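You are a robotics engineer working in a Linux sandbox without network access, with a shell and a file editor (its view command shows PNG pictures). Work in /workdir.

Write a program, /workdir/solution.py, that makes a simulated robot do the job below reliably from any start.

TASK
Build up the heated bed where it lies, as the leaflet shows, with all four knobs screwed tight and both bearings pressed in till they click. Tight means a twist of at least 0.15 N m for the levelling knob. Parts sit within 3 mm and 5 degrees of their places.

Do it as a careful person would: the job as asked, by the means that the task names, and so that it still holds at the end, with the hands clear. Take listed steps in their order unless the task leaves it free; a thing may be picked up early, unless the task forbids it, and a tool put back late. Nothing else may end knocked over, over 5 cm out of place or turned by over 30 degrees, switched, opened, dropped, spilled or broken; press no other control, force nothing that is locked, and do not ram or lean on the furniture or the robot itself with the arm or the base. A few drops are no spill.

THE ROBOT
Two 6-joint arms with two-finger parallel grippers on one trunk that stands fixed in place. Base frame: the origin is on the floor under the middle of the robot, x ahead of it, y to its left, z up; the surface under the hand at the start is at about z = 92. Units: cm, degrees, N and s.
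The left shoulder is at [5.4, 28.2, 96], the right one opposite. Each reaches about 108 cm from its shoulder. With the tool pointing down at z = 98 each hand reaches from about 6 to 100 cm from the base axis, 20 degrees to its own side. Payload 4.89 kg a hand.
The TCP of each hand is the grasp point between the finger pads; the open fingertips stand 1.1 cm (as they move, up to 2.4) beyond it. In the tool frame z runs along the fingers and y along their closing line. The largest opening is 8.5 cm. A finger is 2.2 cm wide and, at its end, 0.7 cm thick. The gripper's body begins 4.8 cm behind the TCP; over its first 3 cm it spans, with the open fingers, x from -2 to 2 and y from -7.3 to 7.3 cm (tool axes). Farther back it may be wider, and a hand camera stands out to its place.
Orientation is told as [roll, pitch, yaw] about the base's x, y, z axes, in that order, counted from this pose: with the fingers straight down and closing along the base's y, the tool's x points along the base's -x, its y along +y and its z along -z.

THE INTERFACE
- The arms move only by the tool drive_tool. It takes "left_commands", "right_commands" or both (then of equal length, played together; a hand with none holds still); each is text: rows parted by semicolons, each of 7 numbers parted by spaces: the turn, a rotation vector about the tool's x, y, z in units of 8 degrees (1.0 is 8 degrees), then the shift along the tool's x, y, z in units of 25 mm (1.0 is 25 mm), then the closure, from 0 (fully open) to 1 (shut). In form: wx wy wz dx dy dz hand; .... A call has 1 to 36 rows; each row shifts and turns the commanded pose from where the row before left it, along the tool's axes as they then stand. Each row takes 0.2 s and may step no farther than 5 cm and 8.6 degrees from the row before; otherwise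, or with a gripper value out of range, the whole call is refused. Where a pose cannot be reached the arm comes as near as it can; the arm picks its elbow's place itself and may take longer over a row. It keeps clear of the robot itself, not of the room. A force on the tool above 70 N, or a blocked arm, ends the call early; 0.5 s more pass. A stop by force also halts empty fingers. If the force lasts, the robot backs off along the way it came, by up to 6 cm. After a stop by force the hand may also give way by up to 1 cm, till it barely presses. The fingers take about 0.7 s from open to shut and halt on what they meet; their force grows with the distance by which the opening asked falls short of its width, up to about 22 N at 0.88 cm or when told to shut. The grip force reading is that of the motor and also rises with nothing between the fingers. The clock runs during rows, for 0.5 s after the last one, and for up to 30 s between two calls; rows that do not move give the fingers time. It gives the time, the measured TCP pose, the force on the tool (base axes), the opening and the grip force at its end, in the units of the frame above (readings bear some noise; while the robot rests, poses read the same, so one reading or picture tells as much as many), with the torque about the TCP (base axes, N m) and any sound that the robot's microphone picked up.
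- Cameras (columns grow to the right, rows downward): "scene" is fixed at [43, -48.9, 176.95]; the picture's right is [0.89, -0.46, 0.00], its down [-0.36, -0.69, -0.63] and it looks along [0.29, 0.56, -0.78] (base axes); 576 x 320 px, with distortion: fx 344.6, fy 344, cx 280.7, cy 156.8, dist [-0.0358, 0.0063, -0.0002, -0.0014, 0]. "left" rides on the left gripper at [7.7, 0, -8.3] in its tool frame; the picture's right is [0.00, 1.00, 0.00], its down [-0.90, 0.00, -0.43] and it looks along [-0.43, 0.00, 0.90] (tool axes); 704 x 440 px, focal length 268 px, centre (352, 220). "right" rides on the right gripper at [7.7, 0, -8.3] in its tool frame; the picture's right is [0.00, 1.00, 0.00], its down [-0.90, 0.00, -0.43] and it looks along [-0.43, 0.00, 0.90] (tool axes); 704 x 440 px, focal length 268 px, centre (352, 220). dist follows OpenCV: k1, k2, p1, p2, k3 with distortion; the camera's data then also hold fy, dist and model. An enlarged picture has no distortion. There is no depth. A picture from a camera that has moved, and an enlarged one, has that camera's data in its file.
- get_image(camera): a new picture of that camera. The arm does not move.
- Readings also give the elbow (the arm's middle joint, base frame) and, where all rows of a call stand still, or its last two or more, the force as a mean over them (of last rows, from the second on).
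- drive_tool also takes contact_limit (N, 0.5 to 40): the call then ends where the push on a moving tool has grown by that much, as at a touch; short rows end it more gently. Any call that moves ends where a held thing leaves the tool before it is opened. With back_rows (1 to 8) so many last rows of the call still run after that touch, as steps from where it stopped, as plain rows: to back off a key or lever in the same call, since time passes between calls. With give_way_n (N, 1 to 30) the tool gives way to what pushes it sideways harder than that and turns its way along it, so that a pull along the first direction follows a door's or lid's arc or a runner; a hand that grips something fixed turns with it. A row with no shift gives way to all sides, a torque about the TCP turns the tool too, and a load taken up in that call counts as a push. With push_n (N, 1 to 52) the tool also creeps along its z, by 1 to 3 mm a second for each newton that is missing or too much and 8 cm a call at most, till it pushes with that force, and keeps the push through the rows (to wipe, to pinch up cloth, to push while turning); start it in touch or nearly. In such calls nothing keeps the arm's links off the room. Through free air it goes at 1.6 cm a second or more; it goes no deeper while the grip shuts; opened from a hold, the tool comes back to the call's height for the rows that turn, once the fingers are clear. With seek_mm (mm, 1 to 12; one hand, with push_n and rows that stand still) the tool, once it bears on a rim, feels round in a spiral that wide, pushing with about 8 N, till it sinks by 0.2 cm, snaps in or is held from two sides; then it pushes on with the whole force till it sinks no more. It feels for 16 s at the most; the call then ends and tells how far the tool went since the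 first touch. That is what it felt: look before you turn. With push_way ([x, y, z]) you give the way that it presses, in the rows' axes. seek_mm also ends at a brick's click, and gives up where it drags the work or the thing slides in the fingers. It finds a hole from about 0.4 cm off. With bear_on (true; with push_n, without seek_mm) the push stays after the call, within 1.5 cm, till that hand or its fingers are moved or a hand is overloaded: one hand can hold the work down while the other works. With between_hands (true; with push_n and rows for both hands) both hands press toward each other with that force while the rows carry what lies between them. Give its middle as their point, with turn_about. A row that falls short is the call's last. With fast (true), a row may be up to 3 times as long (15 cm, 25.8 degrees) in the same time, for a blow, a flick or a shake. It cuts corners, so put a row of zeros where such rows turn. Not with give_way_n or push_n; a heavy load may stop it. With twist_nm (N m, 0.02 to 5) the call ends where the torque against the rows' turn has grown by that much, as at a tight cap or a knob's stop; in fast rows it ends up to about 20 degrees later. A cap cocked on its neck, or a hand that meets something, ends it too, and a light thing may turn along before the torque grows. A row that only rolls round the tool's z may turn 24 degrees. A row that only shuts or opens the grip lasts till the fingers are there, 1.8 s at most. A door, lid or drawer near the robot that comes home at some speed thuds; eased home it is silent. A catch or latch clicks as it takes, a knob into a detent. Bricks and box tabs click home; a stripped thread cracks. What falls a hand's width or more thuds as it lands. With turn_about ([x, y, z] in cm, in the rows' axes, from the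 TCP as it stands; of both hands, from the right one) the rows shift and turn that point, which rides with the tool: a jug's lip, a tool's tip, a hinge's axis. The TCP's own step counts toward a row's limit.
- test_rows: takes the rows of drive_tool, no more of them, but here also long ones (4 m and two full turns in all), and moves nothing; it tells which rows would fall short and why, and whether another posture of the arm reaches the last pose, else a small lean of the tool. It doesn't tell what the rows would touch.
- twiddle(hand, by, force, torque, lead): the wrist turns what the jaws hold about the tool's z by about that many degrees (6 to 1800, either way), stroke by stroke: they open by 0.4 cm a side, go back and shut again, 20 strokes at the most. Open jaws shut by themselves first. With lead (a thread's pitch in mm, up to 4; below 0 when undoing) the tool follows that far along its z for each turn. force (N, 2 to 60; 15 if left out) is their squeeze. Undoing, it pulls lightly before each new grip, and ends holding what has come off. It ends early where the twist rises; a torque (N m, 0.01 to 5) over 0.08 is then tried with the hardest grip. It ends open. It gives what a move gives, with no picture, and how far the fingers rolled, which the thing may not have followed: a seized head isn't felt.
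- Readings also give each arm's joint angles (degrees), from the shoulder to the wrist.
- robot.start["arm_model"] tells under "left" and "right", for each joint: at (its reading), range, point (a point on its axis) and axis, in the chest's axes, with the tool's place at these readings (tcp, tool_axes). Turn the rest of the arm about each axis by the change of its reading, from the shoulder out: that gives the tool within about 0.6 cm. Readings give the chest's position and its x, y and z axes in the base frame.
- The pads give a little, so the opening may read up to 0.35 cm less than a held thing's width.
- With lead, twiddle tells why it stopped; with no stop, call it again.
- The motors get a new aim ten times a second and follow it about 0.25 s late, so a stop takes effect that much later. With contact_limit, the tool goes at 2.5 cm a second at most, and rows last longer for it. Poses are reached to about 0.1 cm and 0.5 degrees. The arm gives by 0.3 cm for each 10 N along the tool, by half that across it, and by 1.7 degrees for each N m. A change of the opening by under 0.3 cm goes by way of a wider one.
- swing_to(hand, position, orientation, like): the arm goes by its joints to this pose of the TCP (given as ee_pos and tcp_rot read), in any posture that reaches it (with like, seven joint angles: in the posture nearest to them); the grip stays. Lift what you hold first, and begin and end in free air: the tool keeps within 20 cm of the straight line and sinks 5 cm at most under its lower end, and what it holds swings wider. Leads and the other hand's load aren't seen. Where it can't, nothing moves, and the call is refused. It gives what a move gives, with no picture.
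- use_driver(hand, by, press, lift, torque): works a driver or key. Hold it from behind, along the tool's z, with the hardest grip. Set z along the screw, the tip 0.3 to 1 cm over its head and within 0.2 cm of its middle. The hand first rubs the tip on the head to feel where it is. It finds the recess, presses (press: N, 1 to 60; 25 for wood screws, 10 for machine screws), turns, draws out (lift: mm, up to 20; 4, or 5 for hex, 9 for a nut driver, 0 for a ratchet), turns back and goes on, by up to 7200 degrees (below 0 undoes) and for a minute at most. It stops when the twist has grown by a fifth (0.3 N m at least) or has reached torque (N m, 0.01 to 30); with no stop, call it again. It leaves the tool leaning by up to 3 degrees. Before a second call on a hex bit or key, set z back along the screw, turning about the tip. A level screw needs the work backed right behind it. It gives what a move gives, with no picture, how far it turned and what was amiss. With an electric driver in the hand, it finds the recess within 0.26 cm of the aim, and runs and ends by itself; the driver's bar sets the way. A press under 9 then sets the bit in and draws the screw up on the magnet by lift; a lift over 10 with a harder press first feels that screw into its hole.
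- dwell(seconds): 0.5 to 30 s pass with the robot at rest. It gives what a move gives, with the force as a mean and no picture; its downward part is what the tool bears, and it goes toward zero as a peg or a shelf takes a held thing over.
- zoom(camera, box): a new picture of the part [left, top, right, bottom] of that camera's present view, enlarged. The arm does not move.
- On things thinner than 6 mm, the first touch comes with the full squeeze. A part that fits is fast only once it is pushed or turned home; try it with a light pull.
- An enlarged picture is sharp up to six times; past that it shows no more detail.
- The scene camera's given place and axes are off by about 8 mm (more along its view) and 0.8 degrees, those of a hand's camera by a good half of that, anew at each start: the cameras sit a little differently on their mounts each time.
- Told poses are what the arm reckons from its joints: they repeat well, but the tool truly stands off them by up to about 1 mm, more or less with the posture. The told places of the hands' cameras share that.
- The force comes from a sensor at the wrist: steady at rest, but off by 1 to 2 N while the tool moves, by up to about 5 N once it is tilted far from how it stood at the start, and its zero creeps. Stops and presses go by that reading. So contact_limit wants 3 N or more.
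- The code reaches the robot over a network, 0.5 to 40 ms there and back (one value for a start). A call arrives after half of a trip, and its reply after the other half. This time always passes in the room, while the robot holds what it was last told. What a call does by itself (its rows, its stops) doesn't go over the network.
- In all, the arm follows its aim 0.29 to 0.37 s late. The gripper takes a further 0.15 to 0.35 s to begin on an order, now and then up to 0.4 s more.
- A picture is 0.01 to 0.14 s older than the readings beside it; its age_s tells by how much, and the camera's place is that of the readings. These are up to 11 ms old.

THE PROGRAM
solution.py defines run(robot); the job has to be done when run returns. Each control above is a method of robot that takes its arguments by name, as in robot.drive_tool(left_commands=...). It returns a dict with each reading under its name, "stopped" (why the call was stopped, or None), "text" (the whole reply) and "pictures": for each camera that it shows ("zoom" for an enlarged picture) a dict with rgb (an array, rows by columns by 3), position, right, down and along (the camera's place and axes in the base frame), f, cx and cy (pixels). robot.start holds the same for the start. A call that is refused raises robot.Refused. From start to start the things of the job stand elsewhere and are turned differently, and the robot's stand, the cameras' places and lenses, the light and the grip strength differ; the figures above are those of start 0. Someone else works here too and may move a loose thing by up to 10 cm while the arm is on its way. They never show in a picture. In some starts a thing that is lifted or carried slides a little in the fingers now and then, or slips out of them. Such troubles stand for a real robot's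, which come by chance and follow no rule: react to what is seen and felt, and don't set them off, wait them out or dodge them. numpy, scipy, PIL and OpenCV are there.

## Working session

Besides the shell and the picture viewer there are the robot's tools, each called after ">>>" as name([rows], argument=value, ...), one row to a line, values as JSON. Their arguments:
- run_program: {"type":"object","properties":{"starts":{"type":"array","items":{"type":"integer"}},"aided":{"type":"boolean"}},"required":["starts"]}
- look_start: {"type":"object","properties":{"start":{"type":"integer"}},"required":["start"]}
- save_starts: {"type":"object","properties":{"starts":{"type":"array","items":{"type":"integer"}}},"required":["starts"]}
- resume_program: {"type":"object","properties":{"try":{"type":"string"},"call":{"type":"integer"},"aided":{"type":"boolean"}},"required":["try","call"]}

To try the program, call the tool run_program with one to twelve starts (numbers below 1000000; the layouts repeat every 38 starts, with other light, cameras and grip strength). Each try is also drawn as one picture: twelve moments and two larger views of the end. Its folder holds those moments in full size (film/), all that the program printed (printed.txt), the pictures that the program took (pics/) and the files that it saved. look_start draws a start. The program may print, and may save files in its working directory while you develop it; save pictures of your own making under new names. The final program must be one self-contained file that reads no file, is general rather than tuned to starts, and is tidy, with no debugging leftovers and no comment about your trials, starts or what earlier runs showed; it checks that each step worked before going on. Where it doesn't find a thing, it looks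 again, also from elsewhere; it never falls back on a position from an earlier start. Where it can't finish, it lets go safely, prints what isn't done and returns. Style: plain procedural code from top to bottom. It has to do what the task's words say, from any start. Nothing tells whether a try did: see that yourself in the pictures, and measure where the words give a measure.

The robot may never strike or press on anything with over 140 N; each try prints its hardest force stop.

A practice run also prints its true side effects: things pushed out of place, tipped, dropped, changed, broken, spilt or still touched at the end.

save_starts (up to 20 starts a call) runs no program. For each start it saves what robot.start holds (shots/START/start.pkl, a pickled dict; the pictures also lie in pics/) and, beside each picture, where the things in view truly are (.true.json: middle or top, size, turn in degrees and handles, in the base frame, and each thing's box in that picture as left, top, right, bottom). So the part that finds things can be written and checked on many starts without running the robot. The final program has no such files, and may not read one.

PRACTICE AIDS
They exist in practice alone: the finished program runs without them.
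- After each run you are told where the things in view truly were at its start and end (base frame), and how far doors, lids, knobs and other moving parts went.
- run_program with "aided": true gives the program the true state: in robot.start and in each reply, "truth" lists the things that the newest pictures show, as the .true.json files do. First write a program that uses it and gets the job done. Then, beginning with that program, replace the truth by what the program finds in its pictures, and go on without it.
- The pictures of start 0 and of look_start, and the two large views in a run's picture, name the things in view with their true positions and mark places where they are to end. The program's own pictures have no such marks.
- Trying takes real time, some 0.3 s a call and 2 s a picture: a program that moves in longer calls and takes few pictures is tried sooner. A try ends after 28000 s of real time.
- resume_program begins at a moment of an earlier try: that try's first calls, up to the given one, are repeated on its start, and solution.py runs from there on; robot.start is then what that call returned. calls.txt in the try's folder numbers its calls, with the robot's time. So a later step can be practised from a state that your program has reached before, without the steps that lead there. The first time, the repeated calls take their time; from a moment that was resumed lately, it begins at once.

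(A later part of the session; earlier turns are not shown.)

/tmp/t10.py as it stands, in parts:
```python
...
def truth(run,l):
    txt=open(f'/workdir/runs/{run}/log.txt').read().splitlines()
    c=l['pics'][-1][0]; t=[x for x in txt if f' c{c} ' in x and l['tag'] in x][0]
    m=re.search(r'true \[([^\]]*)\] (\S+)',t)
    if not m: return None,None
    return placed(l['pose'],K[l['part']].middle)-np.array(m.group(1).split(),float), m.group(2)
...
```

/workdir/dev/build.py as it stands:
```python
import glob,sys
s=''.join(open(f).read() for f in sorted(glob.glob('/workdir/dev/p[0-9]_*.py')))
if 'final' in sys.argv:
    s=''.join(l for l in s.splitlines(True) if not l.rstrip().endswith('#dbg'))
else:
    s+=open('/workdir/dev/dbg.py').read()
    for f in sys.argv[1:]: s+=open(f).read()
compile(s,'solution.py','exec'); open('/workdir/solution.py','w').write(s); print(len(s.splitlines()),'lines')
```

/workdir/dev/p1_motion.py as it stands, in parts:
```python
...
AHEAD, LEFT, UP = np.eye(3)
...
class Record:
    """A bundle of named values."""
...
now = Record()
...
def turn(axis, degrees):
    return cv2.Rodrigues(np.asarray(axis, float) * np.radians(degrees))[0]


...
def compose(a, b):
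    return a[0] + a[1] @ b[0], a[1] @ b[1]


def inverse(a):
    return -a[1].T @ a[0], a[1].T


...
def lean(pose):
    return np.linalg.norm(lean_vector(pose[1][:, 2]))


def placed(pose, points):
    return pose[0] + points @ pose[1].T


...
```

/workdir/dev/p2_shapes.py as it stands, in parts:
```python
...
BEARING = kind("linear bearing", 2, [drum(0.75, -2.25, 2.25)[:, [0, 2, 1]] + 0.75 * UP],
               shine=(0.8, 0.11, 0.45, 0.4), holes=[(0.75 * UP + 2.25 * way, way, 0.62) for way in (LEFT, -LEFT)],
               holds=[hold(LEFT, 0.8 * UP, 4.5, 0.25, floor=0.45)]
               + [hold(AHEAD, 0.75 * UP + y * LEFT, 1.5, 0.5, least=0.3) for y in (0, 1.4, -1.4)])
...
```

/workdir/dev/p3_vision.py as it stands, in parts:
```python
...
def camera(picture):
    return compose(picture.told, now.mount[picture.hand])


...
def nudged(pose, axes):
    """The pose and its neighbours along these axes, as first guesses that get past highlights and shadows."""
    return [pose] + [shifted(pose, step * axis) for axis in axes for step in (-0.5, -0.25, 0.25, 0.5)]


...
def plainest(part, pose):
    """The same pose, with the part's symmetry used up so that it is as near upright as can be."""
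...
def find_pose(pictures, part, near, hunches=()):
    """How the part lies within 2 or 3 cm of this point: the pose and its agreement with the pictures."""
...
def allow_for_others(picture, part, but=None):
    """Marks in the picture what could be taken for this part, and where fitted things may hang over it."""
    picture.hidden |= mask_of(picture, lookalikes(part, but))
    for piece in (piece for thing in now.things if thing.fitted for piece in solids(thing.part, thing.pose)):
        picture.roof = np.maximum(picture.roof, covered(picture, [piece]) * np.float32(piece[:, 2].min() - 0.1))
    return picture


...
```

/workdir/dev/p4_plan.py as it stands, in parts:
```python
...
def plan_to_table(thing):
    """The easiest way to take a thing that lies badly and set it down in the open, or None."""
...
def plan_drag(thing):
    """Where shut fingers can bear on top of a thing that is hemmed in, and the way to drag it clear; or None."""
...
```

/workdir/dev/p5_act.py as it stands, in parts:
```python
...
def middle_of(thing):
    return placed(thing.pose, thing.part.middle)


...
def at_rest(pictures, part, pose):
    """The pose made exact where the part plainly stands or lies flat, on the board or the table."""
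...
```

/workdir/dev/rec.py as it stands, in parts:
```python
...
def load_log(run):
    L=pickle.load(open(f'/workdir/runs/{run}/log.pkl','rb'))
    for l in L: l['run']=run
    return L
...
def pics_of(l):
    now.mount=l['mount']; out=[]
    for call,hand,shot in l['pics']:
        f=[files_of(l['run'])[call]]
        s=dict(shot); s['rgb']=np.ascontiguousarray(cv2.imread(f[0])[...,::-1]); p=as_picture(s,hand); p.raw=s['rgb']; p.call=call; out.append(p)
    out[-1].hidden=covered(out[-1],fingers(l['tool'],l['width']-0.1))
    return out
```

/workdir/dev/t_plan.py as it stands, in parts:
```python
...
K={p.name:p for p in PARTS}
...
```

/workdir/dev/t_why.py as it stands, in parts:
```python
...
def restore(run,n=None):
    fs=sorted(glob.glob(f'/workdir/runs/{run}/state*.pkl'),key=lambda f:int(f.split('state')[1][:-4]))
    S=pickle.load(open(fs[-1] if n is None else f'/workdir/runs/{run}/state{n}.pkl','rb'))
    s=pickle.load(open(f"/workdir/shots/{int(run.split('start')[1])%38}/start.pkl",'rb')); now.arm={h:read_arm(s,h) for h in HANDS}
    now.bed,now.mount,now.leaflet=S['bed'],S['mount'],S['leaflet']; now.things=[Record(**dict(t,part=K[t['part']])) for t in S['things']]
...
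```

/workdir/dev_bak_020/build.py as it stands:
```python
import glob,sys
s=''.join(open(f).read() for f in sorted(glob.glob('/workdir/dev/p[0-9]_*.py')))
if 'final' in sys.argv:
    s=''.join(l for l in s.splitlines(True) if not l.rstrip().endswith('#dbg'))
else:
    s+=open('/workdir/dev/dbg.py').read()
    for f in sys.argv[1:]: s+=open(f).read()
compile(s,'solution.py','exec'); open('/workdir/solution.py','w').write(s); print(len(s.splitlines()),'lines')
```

```bash
cd /workdir; cat > /tmp/t15.py <<'EOF'
exec(open('/tmp/t10.py').read().rsplit('if __name__==',1)[0])
new_att=attitudes
def old_att(part): return [turn(UP,y) for y in range(0,180,10)] if part is BEARING else new_att(part)
rng=np.random.default_rng(0); rows=[]
runs=[d.split('/')[-1] for d in sorted(glob.glob('/workdir/runs/020_*')+glob.glob('/workdir/runs/017_*'))][int(sys.argv[1])::2]
for run in runs:
    L=[l for l in load_log(run) if l['tag'] in('examine','identify') and K[l['part']] is BEARING and l['score']>0.6]
    if len(L)>14: L=[L[i] for i in sorted(rng.choice(len(L),14,replace=False))]
    sts=sorted(int(f.split('state')[1][:-4]) for f in glob.glob(f'/workdir/runs/{run}/state*.pkl'))
    for l in L:
        c=l['pics'][-1][0]; tr,tilt=truth(run,l); mid=placed(l['pose'],BEARING.middle)
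        if tr is None or np.linalg.norm((mid-tr)[:2])>1.3: continue
        before=[s for s in sts if s<c]; restore(run,before[-1] if before else sts[0]); now.things=[t for t in now.things if t.fitted and before]
        ps=[allow_for_others(p,BEARING) for p in pics_of(l)]
        near=tr+np.r_[rng.normal(size=2)*0.5,0] if l['tag']=='examine' else (lambda o,d:o+d*(93.5-o[2])/d[2])(camera(ps[0])[0],tr-camera(ps[0])[0])+np.r_[rng.normal(size=2)*0.4,0]
        out=[]
        for attitudes in (old_att,new_att):
            pose,score=find_pose(ps,BEARING,near); r=at_rest(ps,BEARING,pose) if len(ps)>1 else pose
            out+=[score,np.linalg.norm(placed(r,BEARING.middle)-tr),lean(r)]
        print(run,c,l['tag'],'%.2f | %.2f %.2f %.0f | %.2f %.2f %.0f'%(l['score'],*out),flush=True)
EOF
(timeout 560 python /tmp/t15.py 0 > /tmp/o0.txt 2>&1 &) ; timeout 560 python /tmp/t15.py 1 > /tmp/o1.txt 2>&1; sleep 20; wc -l /tmp/o0.txt /tmp/o1.txt; cat /tmp/o0.txt /tmp/o1.txt | awk '{ if ($3=="examine" && ($7>0.25 || $11>0.25 || $8>0 || $12>0 || $6<0.7|| $10<0.7)) print; else if ($3=="identify" && ($6<0.7 || $10<0.7 || $7>1.5 || $11>1.5)) print}'
```

```text
  111 /tmp/o0.txt
  120 /tmp/o1.txt
  231 total
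017_start0 471 examine 0.84 | 0.85 0.05 5 | 0.85 0.05 5
017_start19 397 examine 0.65 | 0.65 0.15 0 | 0.65 0.15 0
017_start19 431 identify 0.63 | 0.62 1.26 2 | 0.64 3.99 20
017_start19 436 identify 0.66 | 0.64 0.79 3 | 0.64 0.44 24
017_start32 395 examine 0.68 | 0.69 0.20 0 | 0.69 0.20 0
020_start125 620 identify 0.87 | 0.86 0.47 2 | 0.74 1.78 25
020_start41 362 examine 0.86 | 0.64 0.70 0 | 0.87 0.07 7
020_start54 321 examine 0.83 | 0.45 0.07 0 | 0.45 0.07 0
020_start61 365 examine 0.82 | 0.37 0.49 0 | 0.46 1.17 26
020_start75 57 examine 0.73 | 0.53 0.09 0 | 0.53 0.09 0
020_start75 555 examine 0.74 | 0.57 0.05 0 | 0.57 0.05 0
020_start75 559 examine 0.75 | 0.58 0.08 0 | 0.58 0.08 0
017_start26 361 examine 0.82 | 0.82 0.07 7 | 0.82 0.07 7
017_start3 791 identify 0.84 | 0.85 2.46 7 | 0.59 1.47 35
017_start33 399 examine 0.88 | 0.88 0.12 4 | 0.88 0.12 4
017_start6 439 examine 0.85 | 0.86 0.09 5 | 0.86 0.09 5
020_start163 500 identify 0.63 | 0.64 0.68 0 | 0.79 0.66 89
020_start163 511 identify 0.63 | 0.61 1.56 9 | 0.84 0.33 84
020_start163 518 identify 0.63 | 0.60 1.71 3 | 0.83 0.49 84
020_start163 829 identify 0.66 | 0.67 0.38 4 | 0.80 0.30 82
020_start163 1502 identify 0.69 | 0.69 1.51 2 | 0.81 1.06 85
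```

```bash
cd /workdir; cat > /tmp/t16.py <<'EOF'
exec(open('/tmp/t10.py').read().rsplit('if __name__==',1)[0])
def tilt_of(R): return round(np.degrees(np.arctan2(-R[2, 0], -R[2, 2])))
for run,c in (('020_start163',465),('020_start72',401),('020_start65',540),('020_start58',294),('017_start16',340),('017_start3',512),('017_start3',500),('017_start10',406)):
    sts=sorted(int(f.split('state')[1][:-4]) for f in glob.glob(f'/workdir/runs/{run}/state*.pkl'))
    restore(run,max(s for s in sts if s<c)); now.things=[t for t in now.things if t.fitted]; now.held=None
    l=[l for l in load_log(run) if l['tag']=='examine' and l['pics'][-1][0]==c][0]; part=K[l['part']]
    ps=[allow_for_others(p,part) for p in pics_of(l)]; pose,s=find_pose(ps,part,placed(l['pose'],part.middle),nudged(l['pose'],2*np.eye(3)))
    pose=at_rest(ps,part,pose); th=Record(part=part,pose=pose,score=1,fitted=False,takes=1); now.things.append(th)
    t0=time.time(); pl=plan_to_table(th); t1=time.time(); dr=plan_drag(th)
    print(run,compose(inverse(now.bed),pose)[0],'lean %.0f'%lean(pose),pl and (round(pl.cost,1),pl.width,pl.wider,pl.grip[0],tilt_of(compose(th.pose,pl.grip)[1]),tilt_of(compose(pl.pose,pl.grip)[1]),round(lean(plainest(part,pl.pose)))),dr and (round(dr.cost,1),dr.way,dr.pose[0]-middle_of(th)),'%.1f %.1f'%(t1-t0,time.time()-t1))
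EOF
python /tmp/t16.py; cat dev/t_plan.py | head -30
```

```text
020_start163 [-5.728 -9.272  1.95 ] lean 90 None (np.float64(0.1), array([ 0.092, -0.996,  0.   ]), array([ 0.087, -0.556,  4.691])) 1.3 0.3
020_start72 [ 0.844  6.129 -0.022] lean 0 (np.float64(20.1), 1.5, 0.9, array([-0.   , -2.148,  2.864]), -35, -35, 0) (np.float64(0.5), array([0.092, 0.996, 0.   ]), array([-0.057,  1.7  ,  3.141])) 0.8 0.5
020_start65 [-2.25  -4.956  1.212] lean 33 (np.float64(14.5), 1.5, 1.4, array([ 0.   , -1.104,  2.887]), 0, 33, 0) (np.float64(6.1), array([ 0.092, -0.996,  0.   ]), array([-0.888,  0.787,  4.443])) 0.5 1.0
020_start58 [ 7.386 -1.552  1.386] lean 180 (np.float64(31.1), 3.3, 1.4, array([-0.137,  0.238, -1.609]), 20, -60, 100) (np.float64(2.1), array([ 0.446, -0.895,  0.   ]), array([ 0.563, -0.193,  3.343])) 1.7 0.4
017_start16 [-5.275 -0.133  0.053] lean 0 None (np.float64(4.0), array([-0.983,  0.184,  0.   ]), array([-0.737,  0.138,  3.163])) 1.0 2.9
017_start3 [15.308  5.09  -0.861] lean 0 (np.float64(2.8), 4.5, 0.9, array([-1.2  ,  0.   ,  2.947]), 0, 0, 0) (np.float64(5.0), array([-0.603,  0.798,  0.   ]), array([-0.679,  2.284,  3.141])) 0.5 2.4
017_start3 [15.211  5.061 -0.787] lean 0 (np.float64(2.4), 4.5, 1.4, array([-0.802, -0.   ,  3.086]), 5, 5, 0) (np.float64(4.0), array([-0.603,  0.798,  0.   ]), array([-0.476,  2.004,  3.141])) 0.1 1.9
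017_start10 [-7.261 -1.035 -0.054] lean 0 (np.float64(2.7), 4.5, 0.9, array([ 1.2  , -0.   ,  3.047]), 0, 0, 0) (np.float64(1.0), array([-0.983,  0.184,  0.   ]), array([ 0.   , -0.   ,  3.163])) 0.6 1.5
exec(open('dev/env.py').read())
from lay import layout
import pickle
def note(*a): pass
K={p.name:p for p in PARTS}
def thing_of(t,B):
    part=K[t['name']]; c=np.array(t['centre']); tilt=t['tilt']; R=turn(UP,t['yaw']+90); loc=c-B
    out=np.array([np.sign(loc[0]),0,0]) if abs(abs(loc[0])-14.5)<abs(abs(loc[1])-35) else np.array([0,np.sign(loc[1]),0])
    if part is BEARING: R=np.eye(3)
    elif tilt==90 and part is BRACKET: R=turn(UP,90)@turn(AHEAD,-90)
    elif tilt: R=turn(np.cross(UP,out),tilt)@R
    pose=plainest(part,(c-R@part.middle,R))
    if tilt in(0,90) or part is BEARING:
        low=placed(pose,part.points)[:,2].min(); pose=shifted(pose,UP*(min((92,92.2,92.9),key=lambda z:abs(z-low))-low))
    return Record(part=part,pose=pose,score=1,fitted=False)
def seats_of(part):
    z={BRACKET:0,SHORT_SPACER:.4,LONG_SPACER:0,PLATE:1.8,KNOB:2.1,BEARING:2.1}[part]
    P={BRACKET:STUDS[:1],SHORT_SPACER:STUDS[:1],LONG_SPACER:STUDS[1:],PLATE:[0*UP],KNOB:STUDS,BEARING:[SEAT_X*AHEAD,-SEAT_X*AHEAD]}[part]
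    return [compose(now.bed,(p+z*UP,np.eye(3))) for p in P]
def tl(R): return round(np.degrees(np.arctan2(-R[2,0],-R[2,2])))
def desc(t,p):
    a=compose(t.pose,p.grip); b=compose(p.pose,p.grip)
    return f"{p.hand[0].upper()}{tl(a[1])}"+(f">{tl(b[1])}/{lean(plainest(t.part,p.pose)):.0f}" if lean(t.pose)>3 else '')+f"({p.cost:.1f})"
if __name__=='__main__':
 for i in ([int(a) for a in sys.argv[1:]] or range(38)):
    s=pickle.load(open(f'shots/{i}/start.pkl','rb')); now.arm={h:read_arm(s,h) for h in HANDS}
    B,T=layout(i); now.bed=(B,np.eye(3)); now.leaflet={'left':21,'right':-21 if i!=12 else -26}; now.things=[thing_of(t,B) for t in T]; out=[]; t0=time.time(); worst=0
    for part in PARTS:
        seats=seats_of(part); o=part.name[:2]+':'
        for t in sorted([t for t in now.things if t.part is part],key=lambda t:-t.pose[0][1]):
```

```bash
cd /workdir; timeout 570 python dev/t_plan.py 2>&1 | cut -c1-230 | tail -40; python dev/build.py dev/x_drop2.py
```

```text
0 ca:~L0(2.3)L0(0.7) sh:R25(4.1) lo:R0(0.2) L0(0.5) R25(3.8) ca:L0(0.0) le:L0(0.1)[l0:330] L0(0.1)[l0:324] L0(0.1)[l0:330] R15(1.3)[l0:330] li:L0(0.0) L0(0.0)  3/1s
1 ca:~L15(4.8)L15(3.3) sh:R20(3.3) lo:L0(0.0) R0(0.0) R10(1.4) ca:L10(1.4) le:R0(0.1)[r0:330] R10(0.8)[l0:330] R15(1.4)[l30:84] R25(3.8)[r30:84] li:L0(0.6) L15(2.0)  5/2s
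2 ca:~R0(1.0)L15(2.3) sh:R25(4.5) lo:L0(0.0) R0(0.0) R15(2.1) ca:L0(0.8) le:R0(0.1)[r0:330] R10(0.9)[l0:330] R15(2.2)[l30:84] L30(4.9)[l20:78] li:L0(0.0) L10(1.1)  5/2s
3 ca:~L20>-60/10(15.7)L0(0.1) sh:L0(0.6) lo:L0(0.0) R0(0.0) R0(0.2) ca:L0>-4/0(0.2) le:R0(0.1)[r0:330] L0(0.1)[l0:330] R0(0.3)[r0:330] R10(0.8)[l0:330] li:L0(0.0) L0(0.0)  2/1s
4 ca:L20(4.0) sh:R15(2.6) lo:R0(0.0) R10(0.7) ~R25>-55/10(11.4)L0(0.0) ca:R0(1.7) le:~L10>-28/0(2.1)R0(0.1)[l0:330] R0(0.1)[r0:330] R10(0.8)[r20:78] ~R0>18/0(2.0)L15(2.2)[r30:84] li:L10(1.1) L20(3.1)  5/1s
5 ca:~L0>21/0(1.1)L10(2.3) sh:R10(0.9) lo:R0(0.0) R0(0.0) R0(0.1) ca:L0(1.1) le:R0(0.1)[l0:330] R0(0.1)[l0:330] R0(0.2)[r0:330] R10(0.9)[r20:108] li:L0(0.1) L10(1.4)  1/0s
6 ca:L10(1.4) sh:R15(1.6) lo:R0(0.0) R0(0.0) R10(0.7) ca:L0(0.1) le:R0(0.1)[l0:330] R0(0.1)[r0:330] R10(0.8)[r0:330] R15(1.7)[l0:330] li:L0(0.0) L10(1.1)  2/1s
7 ca:L0(2.0) sh:R0(0.3) lo:L0(0.0) ~R20>-60/10(10.2)R0(0.0) R0(0.0) ca:L0(0.1) le:R0(0.1)[l0:324] R0(0.1)[l0:330] R0(0.1)[r0:330] R0(0.3)[l0:330] li:L0(0.1) L0(0.4)  2/2s
8 ca:L15(4.7) sh:L10(1.6) lo:L0(0.0) R0(0.0) R15(1.9) ca:L10(2.2) le:R0(0.1)[r0:330] R10(0.8)[l0:330] R15(1.4)[l30:84] R25(3.8)[r30:84] li:L0(0.7) L15(2.0)  3/1s
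9 ca:~L20>-60/10(16.2)L10(1.4) sh:L10(0.8) lo:L15(2.0) ~L20>-60/10(10.2)R0(0.0) R10(0.7) ca:L0(0.5) le:R0(0.1)[l0:330] R0(0.1)[r0:330] R10(0.8)[r0:330] R15(1.7)[l0:330] li:L0(0.0) L10(1.1)  7/3s
10 ca:~L0(2.4)L15(2.6) sh:L15(1.6) lo:L0(0.0) L0(0.0) R15(2.1) ca:L0(1.1) le:~R10>-23/0(1.7)R0(0.1)[r0:330] R10(0.9)[l0:330] L10(0.8)[l20:78] R20(2.7)[l30:84] li:L0(0.0) L10(1.1)  4/1s
11 ca:L0(0.0) sh:L0(0.1) lo:L0(0.0) R0(0.0) R0(0.0) ca:L0(0.1) le:R0(0.1)[l0:324] R0(0.1)[r0:330] R0(0.1)[l0:330] R0(0.1)[l0:324] li:L0(0.1) L0(0.1)  1/0s
12 ca:L0(0.3) sh:~R20(3.4)L0(0.0) lo:L10(1.2) L0(0.0) L10(1.2) ca:L0(0.7) le:L0(0.1)[l0:324] ~R0>-15/0(0.8)L0(0.1)[l0:330] R0(0.3)[r0:330] R20(3.2)[l0:330] li:L0(0.0) L0(0.0)  3/1s
13 ca:L0(0.4) sh:R25(3.9) lo:L0(0.0) ~R0>9/90(24.1)R0(0.0) R0(0.0) ca:L0(0.1) le:R10(0.8)[l0:330] R0(0.1)[r0:330] R0(0.1)[r0:330] R10(0.8)[l0:330] li:L0(0.0) L0(0.1)  2/1s
14 ca:L0(2.6) sh:L0(0.4) lo:L0(0.0) L0(0.0) R0(0.5) ca:L0>-2/0(0.7) le:L0(0.1)[l0:330] R0(0.1)[r0:330] R0(0.3)[r0:330] R10(1.4)[l0:330] li:L0(0.0) L0(0.0)  1/0s
15 ca:L10(2.4) sh:L10(0.7) lo:R0(0.0) R0(0.0) ~R0>9/90(24.8)R0(0.1) ca:L0(0.7) le:~L10>-25/0(1.8)L0(0.1)[l0:324] L0(0.1)[l0:330] ~R0>-13/0(0.3)R0(0.1)[r0:330] ~R-15>30/0(3.5)R0(0.1)[r0:330] li:L0(0.0) L0(0.0)  3/1s
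16 ca:L10(3.2) sh:L10(1.3) lo:L0(0.0) R0(0.0) R10(0.7) ca:L0(0.1) le:R0(0.1)[l0:330] R0(0.1)[r0:330] R25(3.8)[l0:330] R10(0.8)[r0:330] li:L0(0.0) L10(1.1)  2/0s
17 ca:~L20>-60/10(16.7)L0(0.1) sh:L0(0.0) lo:R0(0.0) R25(3.9) R0(0.0) ca:L0(0.1) le:~R10>-29/0(2.2)R0(0.1)[l0:330] R0(0.1)[r0:330] R0(0.1)[r0:330] R10(0.8)[l0:330] li:L0(0.0) L0(0.1)  3/2s
18 ca:R0(0.5) sh:R0(0.0) lo:L0(0.0) L0(0.0) R0(0.0) ca:L0(0.1) le:L0(0.1)[r0:330] ~R10>-23/0(1.7)L0(0.1)[l0:324] R0(0.1)[l0:324] R0(0.1)[l0:330] li:L0(0.1) L0(0.1)  1/0s
19 ca:L0(1.1) sh:L0(0.1) lo:R0(0.0) R0(0.0) R0(0.0) ca:L0(0.1) le:L0(0.1)[l0:324] R0(0.1)[l0:330] R15(2.0)[l0:330] R0(0.1)[r0:330] li:L0(0.1) L0(0.4)  1/0s
20 ca:L0(2.6) sh:L0(0.3) lo:L0(0.0) R0(0.0) R10(0.7) ca:L0(0.0) le:~L10>-28/0(2.1)L0(0.1)[l0:324] L0(0.1)[l0:330] L0(0.1)[r0:330] R0(0.1)[r0:330] li:L0(0.0) L0(0.0)  1/0s
21 ca:~L10(3.4)L10(1.7) sh:L10(0.8) lo:L0(0.0) R0(0.0) R10(0.7) ca:L0(0.1) le:R0(0.1)[l0:330] L0(0.1)[r0:330] ~R0>-18/0(1.3)R10(0.8)[r0:330] R15(2.2)[l0:330] li:L0(0.0) L10(1.1)  2/1s
22 ca:L25(4.6) sh:L20(2.5) lo:~R30>-50/10(10.4)R0(0.0) R0(0.0) R10(0.7) ca:L10(2.3) le:R0(0.8)[l0:330] R15(1.3)[r0:330] R10(0.8)[r20:78] ~R10>-27/0(2.0)L20(2.3)[r30:84] li:L10(1.1) L20(3.1)  6/2s
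23 ca:~R0>17/0(1.7)L0(0.1) sh:R10(0.8) lo:R0(0.0) ~R20>-60/10(10.1)L0(0.0) R0(0.0) ca:L0(0.1) le:L0(0.1)[l0:324] ~R0>-18/0(1.4)L0(0.1)[r0:330] R0(0.1)[r0:330] R10(0.8)[l0:324] li:L0(0.0) L0(0.0)  3/1s
24 ca:L0(6.8) sh:L0(0.0) lo:R0(0.0) R0(0.2) ~R20>-60/10(10.1)L0(0.0) ca:L0(0.0) le:L0(0.1)[l0:330] L0(0.1)[r0:330] ~R0>29/10(4.1)L0(0.1)[r0:330] R10(0.8)[l0:330] li:L0(0.0) L0(0.0)  2/1s
25 ca:L0(1.9) sh:L0(0.0) lo:R0(0.0) L0(0.7) R10(1.4) ca:L0(0.1) le:R0(0.1)[l0:330] L10(0.8)[l0:330] R10(0.8)[l0:324] L10(0.8)[l0:330] li:L0(0.0) L0(0.0)  2/0s
26 ca:L10(1.4) sh:L10(0.8) lo:R0(0.0) R0(0.0) R30(5.9) ca:L0(0.0) le:R0(0.1)[l0:330] R0(0.1)[r0:330] R10(0.8)[r0:330] R15(1.7)[l0:330] li:L0(0.0) L10(1.1)  2/1s
27 ca:R10(2.7) sh:R10(1.3) lo:R0(0.0) R0(0.0) ~R20>-60/10(11.3)L0(0.0) ca:L0(0.1) le:R0(0.1)[l0:330] R0(0.1)[r0:330] R0(0.1)[r0:330] R10(0.8)[l0:330] li:L0(0.0) L0(0.1)  2/1s
28 ca:R10(2.8) sh:L0(0.0) lo:~R20>-60/10(10.2)L0(0.0) R0(0.0) R0(0.0) ca:L0(0.5) le:R0(0.1)[r0:330] R0(0.1)[r0:330] R0(0.1)[l0:324] ~R0>16/0(1.6)L0(0.1)[l0:324] li:L0(0.0) L0(0.0)  3/2s
29 ca:L0(0.4) sh:L0(0.0) lo:L0(0.0) L0(0.0) L10(0.7) ca:L0(0.8) le:~L10>-30/0(2.2)L0(0.1)[l0:330] R15(1.3)[l0:324] R0(0.1)[l0:330] R15(1.3)[l0:330] li:L0(0.0) L0(0.0)  2/0s
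30 ca:L10(1.4) sh:~R25>-55/10(9.9)L10(0.7) lo:L0(0.0) L0(0.0) R25(4.2) ca:L0(0.0) le:L0(0.1)[l0:324] L0(0.1)[l0:330] R30(4.6)[l20:96] ~R15(2.3)L10(0.8)[l0:330] li:L0(0.0) L0(0.5)  5/2s
31 ca:L10(1.5) sh:R15(1.6) lo:L0(0.0) R0(0.0) R10(0.7) ca:L0(0.6) le:R0(0.1)[l0:330] R0(0.1)[r0:330] ~R-15>18/0(2.3)R10(0.8)[r0:330] R15(1.7)[l0:330] li:L0(0.0) L10(1.1)  2/1s
32 ca:L0(0.9) sh:L0(0.0) lo:L0(0.0) L0(0.0) R0(0.0) ca:L0(0.5) le:R0(0.1)[r0:330] R20(2.6)[r0:330] R0(0.1)[l0:324] ~R-10>29/0(2.9)L0(0.1)[l0:324] li:L0(0.0) L0(0.0)  1/0s
33 ca:L0(0.0) sh:L0(0.0) lo:R0(0.0) R0(0.0) R0(0.0) ca:L0(0.0) le:L0(0.1)[l0:324] L0(0.1)[r0:330] R0(0.1)[l0:330] R0(0.1)[l0:324] li:L0(0.0) L0(0.0)  1/0s
34 ca:L10(1.5) sh:L10(0.7) lo:L0(0.0) R0(0.7) ~R20>-60/10(11.1)R10(0.7) ca:L0(0.0) le:L0(0.1)[r0:330] R0(0.6)[r0:330] R10(0.8)[l20:108] L15(1.6)[l0:330] li:L0(0.0) L0(0.2)  3/1s
35 ca:L10(4.6) sh:R20(3.2) lo:L0(0.0) R20(3.0) R0(0.0) ca:L0(0.0) le:L0(0.1)[r0:330] L0(0.1)[r0:330] R10(0.8)[l20:108] L15(1.9)[l0:330] li:L0(0.0) L0(0.2)  3/1s
36 ca:L0(0.2) sh:L0(0.0) lo:L0(0.2) R0(0.0) R0(0.0) ca:L0(0.0) le:L0(0.1)[l0:324] R0(0.1)[r0:330] L0(0.1)[l0:324] R15(2.0)[l0:330] li:L0(0.0) L0(0.0)  1/0s
37 ca:L10(1.7) sh:R15(1.6) lo:R0(0.0) R0(0.0) R10(0.7) ca:L0(0.1) le:~R0>-16/0(0.8)R0(0.1)[l0:330] R0(0.1)[r0:330] ~R5>32/10(5.0)R10(0.8)[r0:330] ~R-15>19/0(2.3)L10(0.8)[l0:330] li:L0(0.0) L10(1.1)  2/1s
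1771 lines
```

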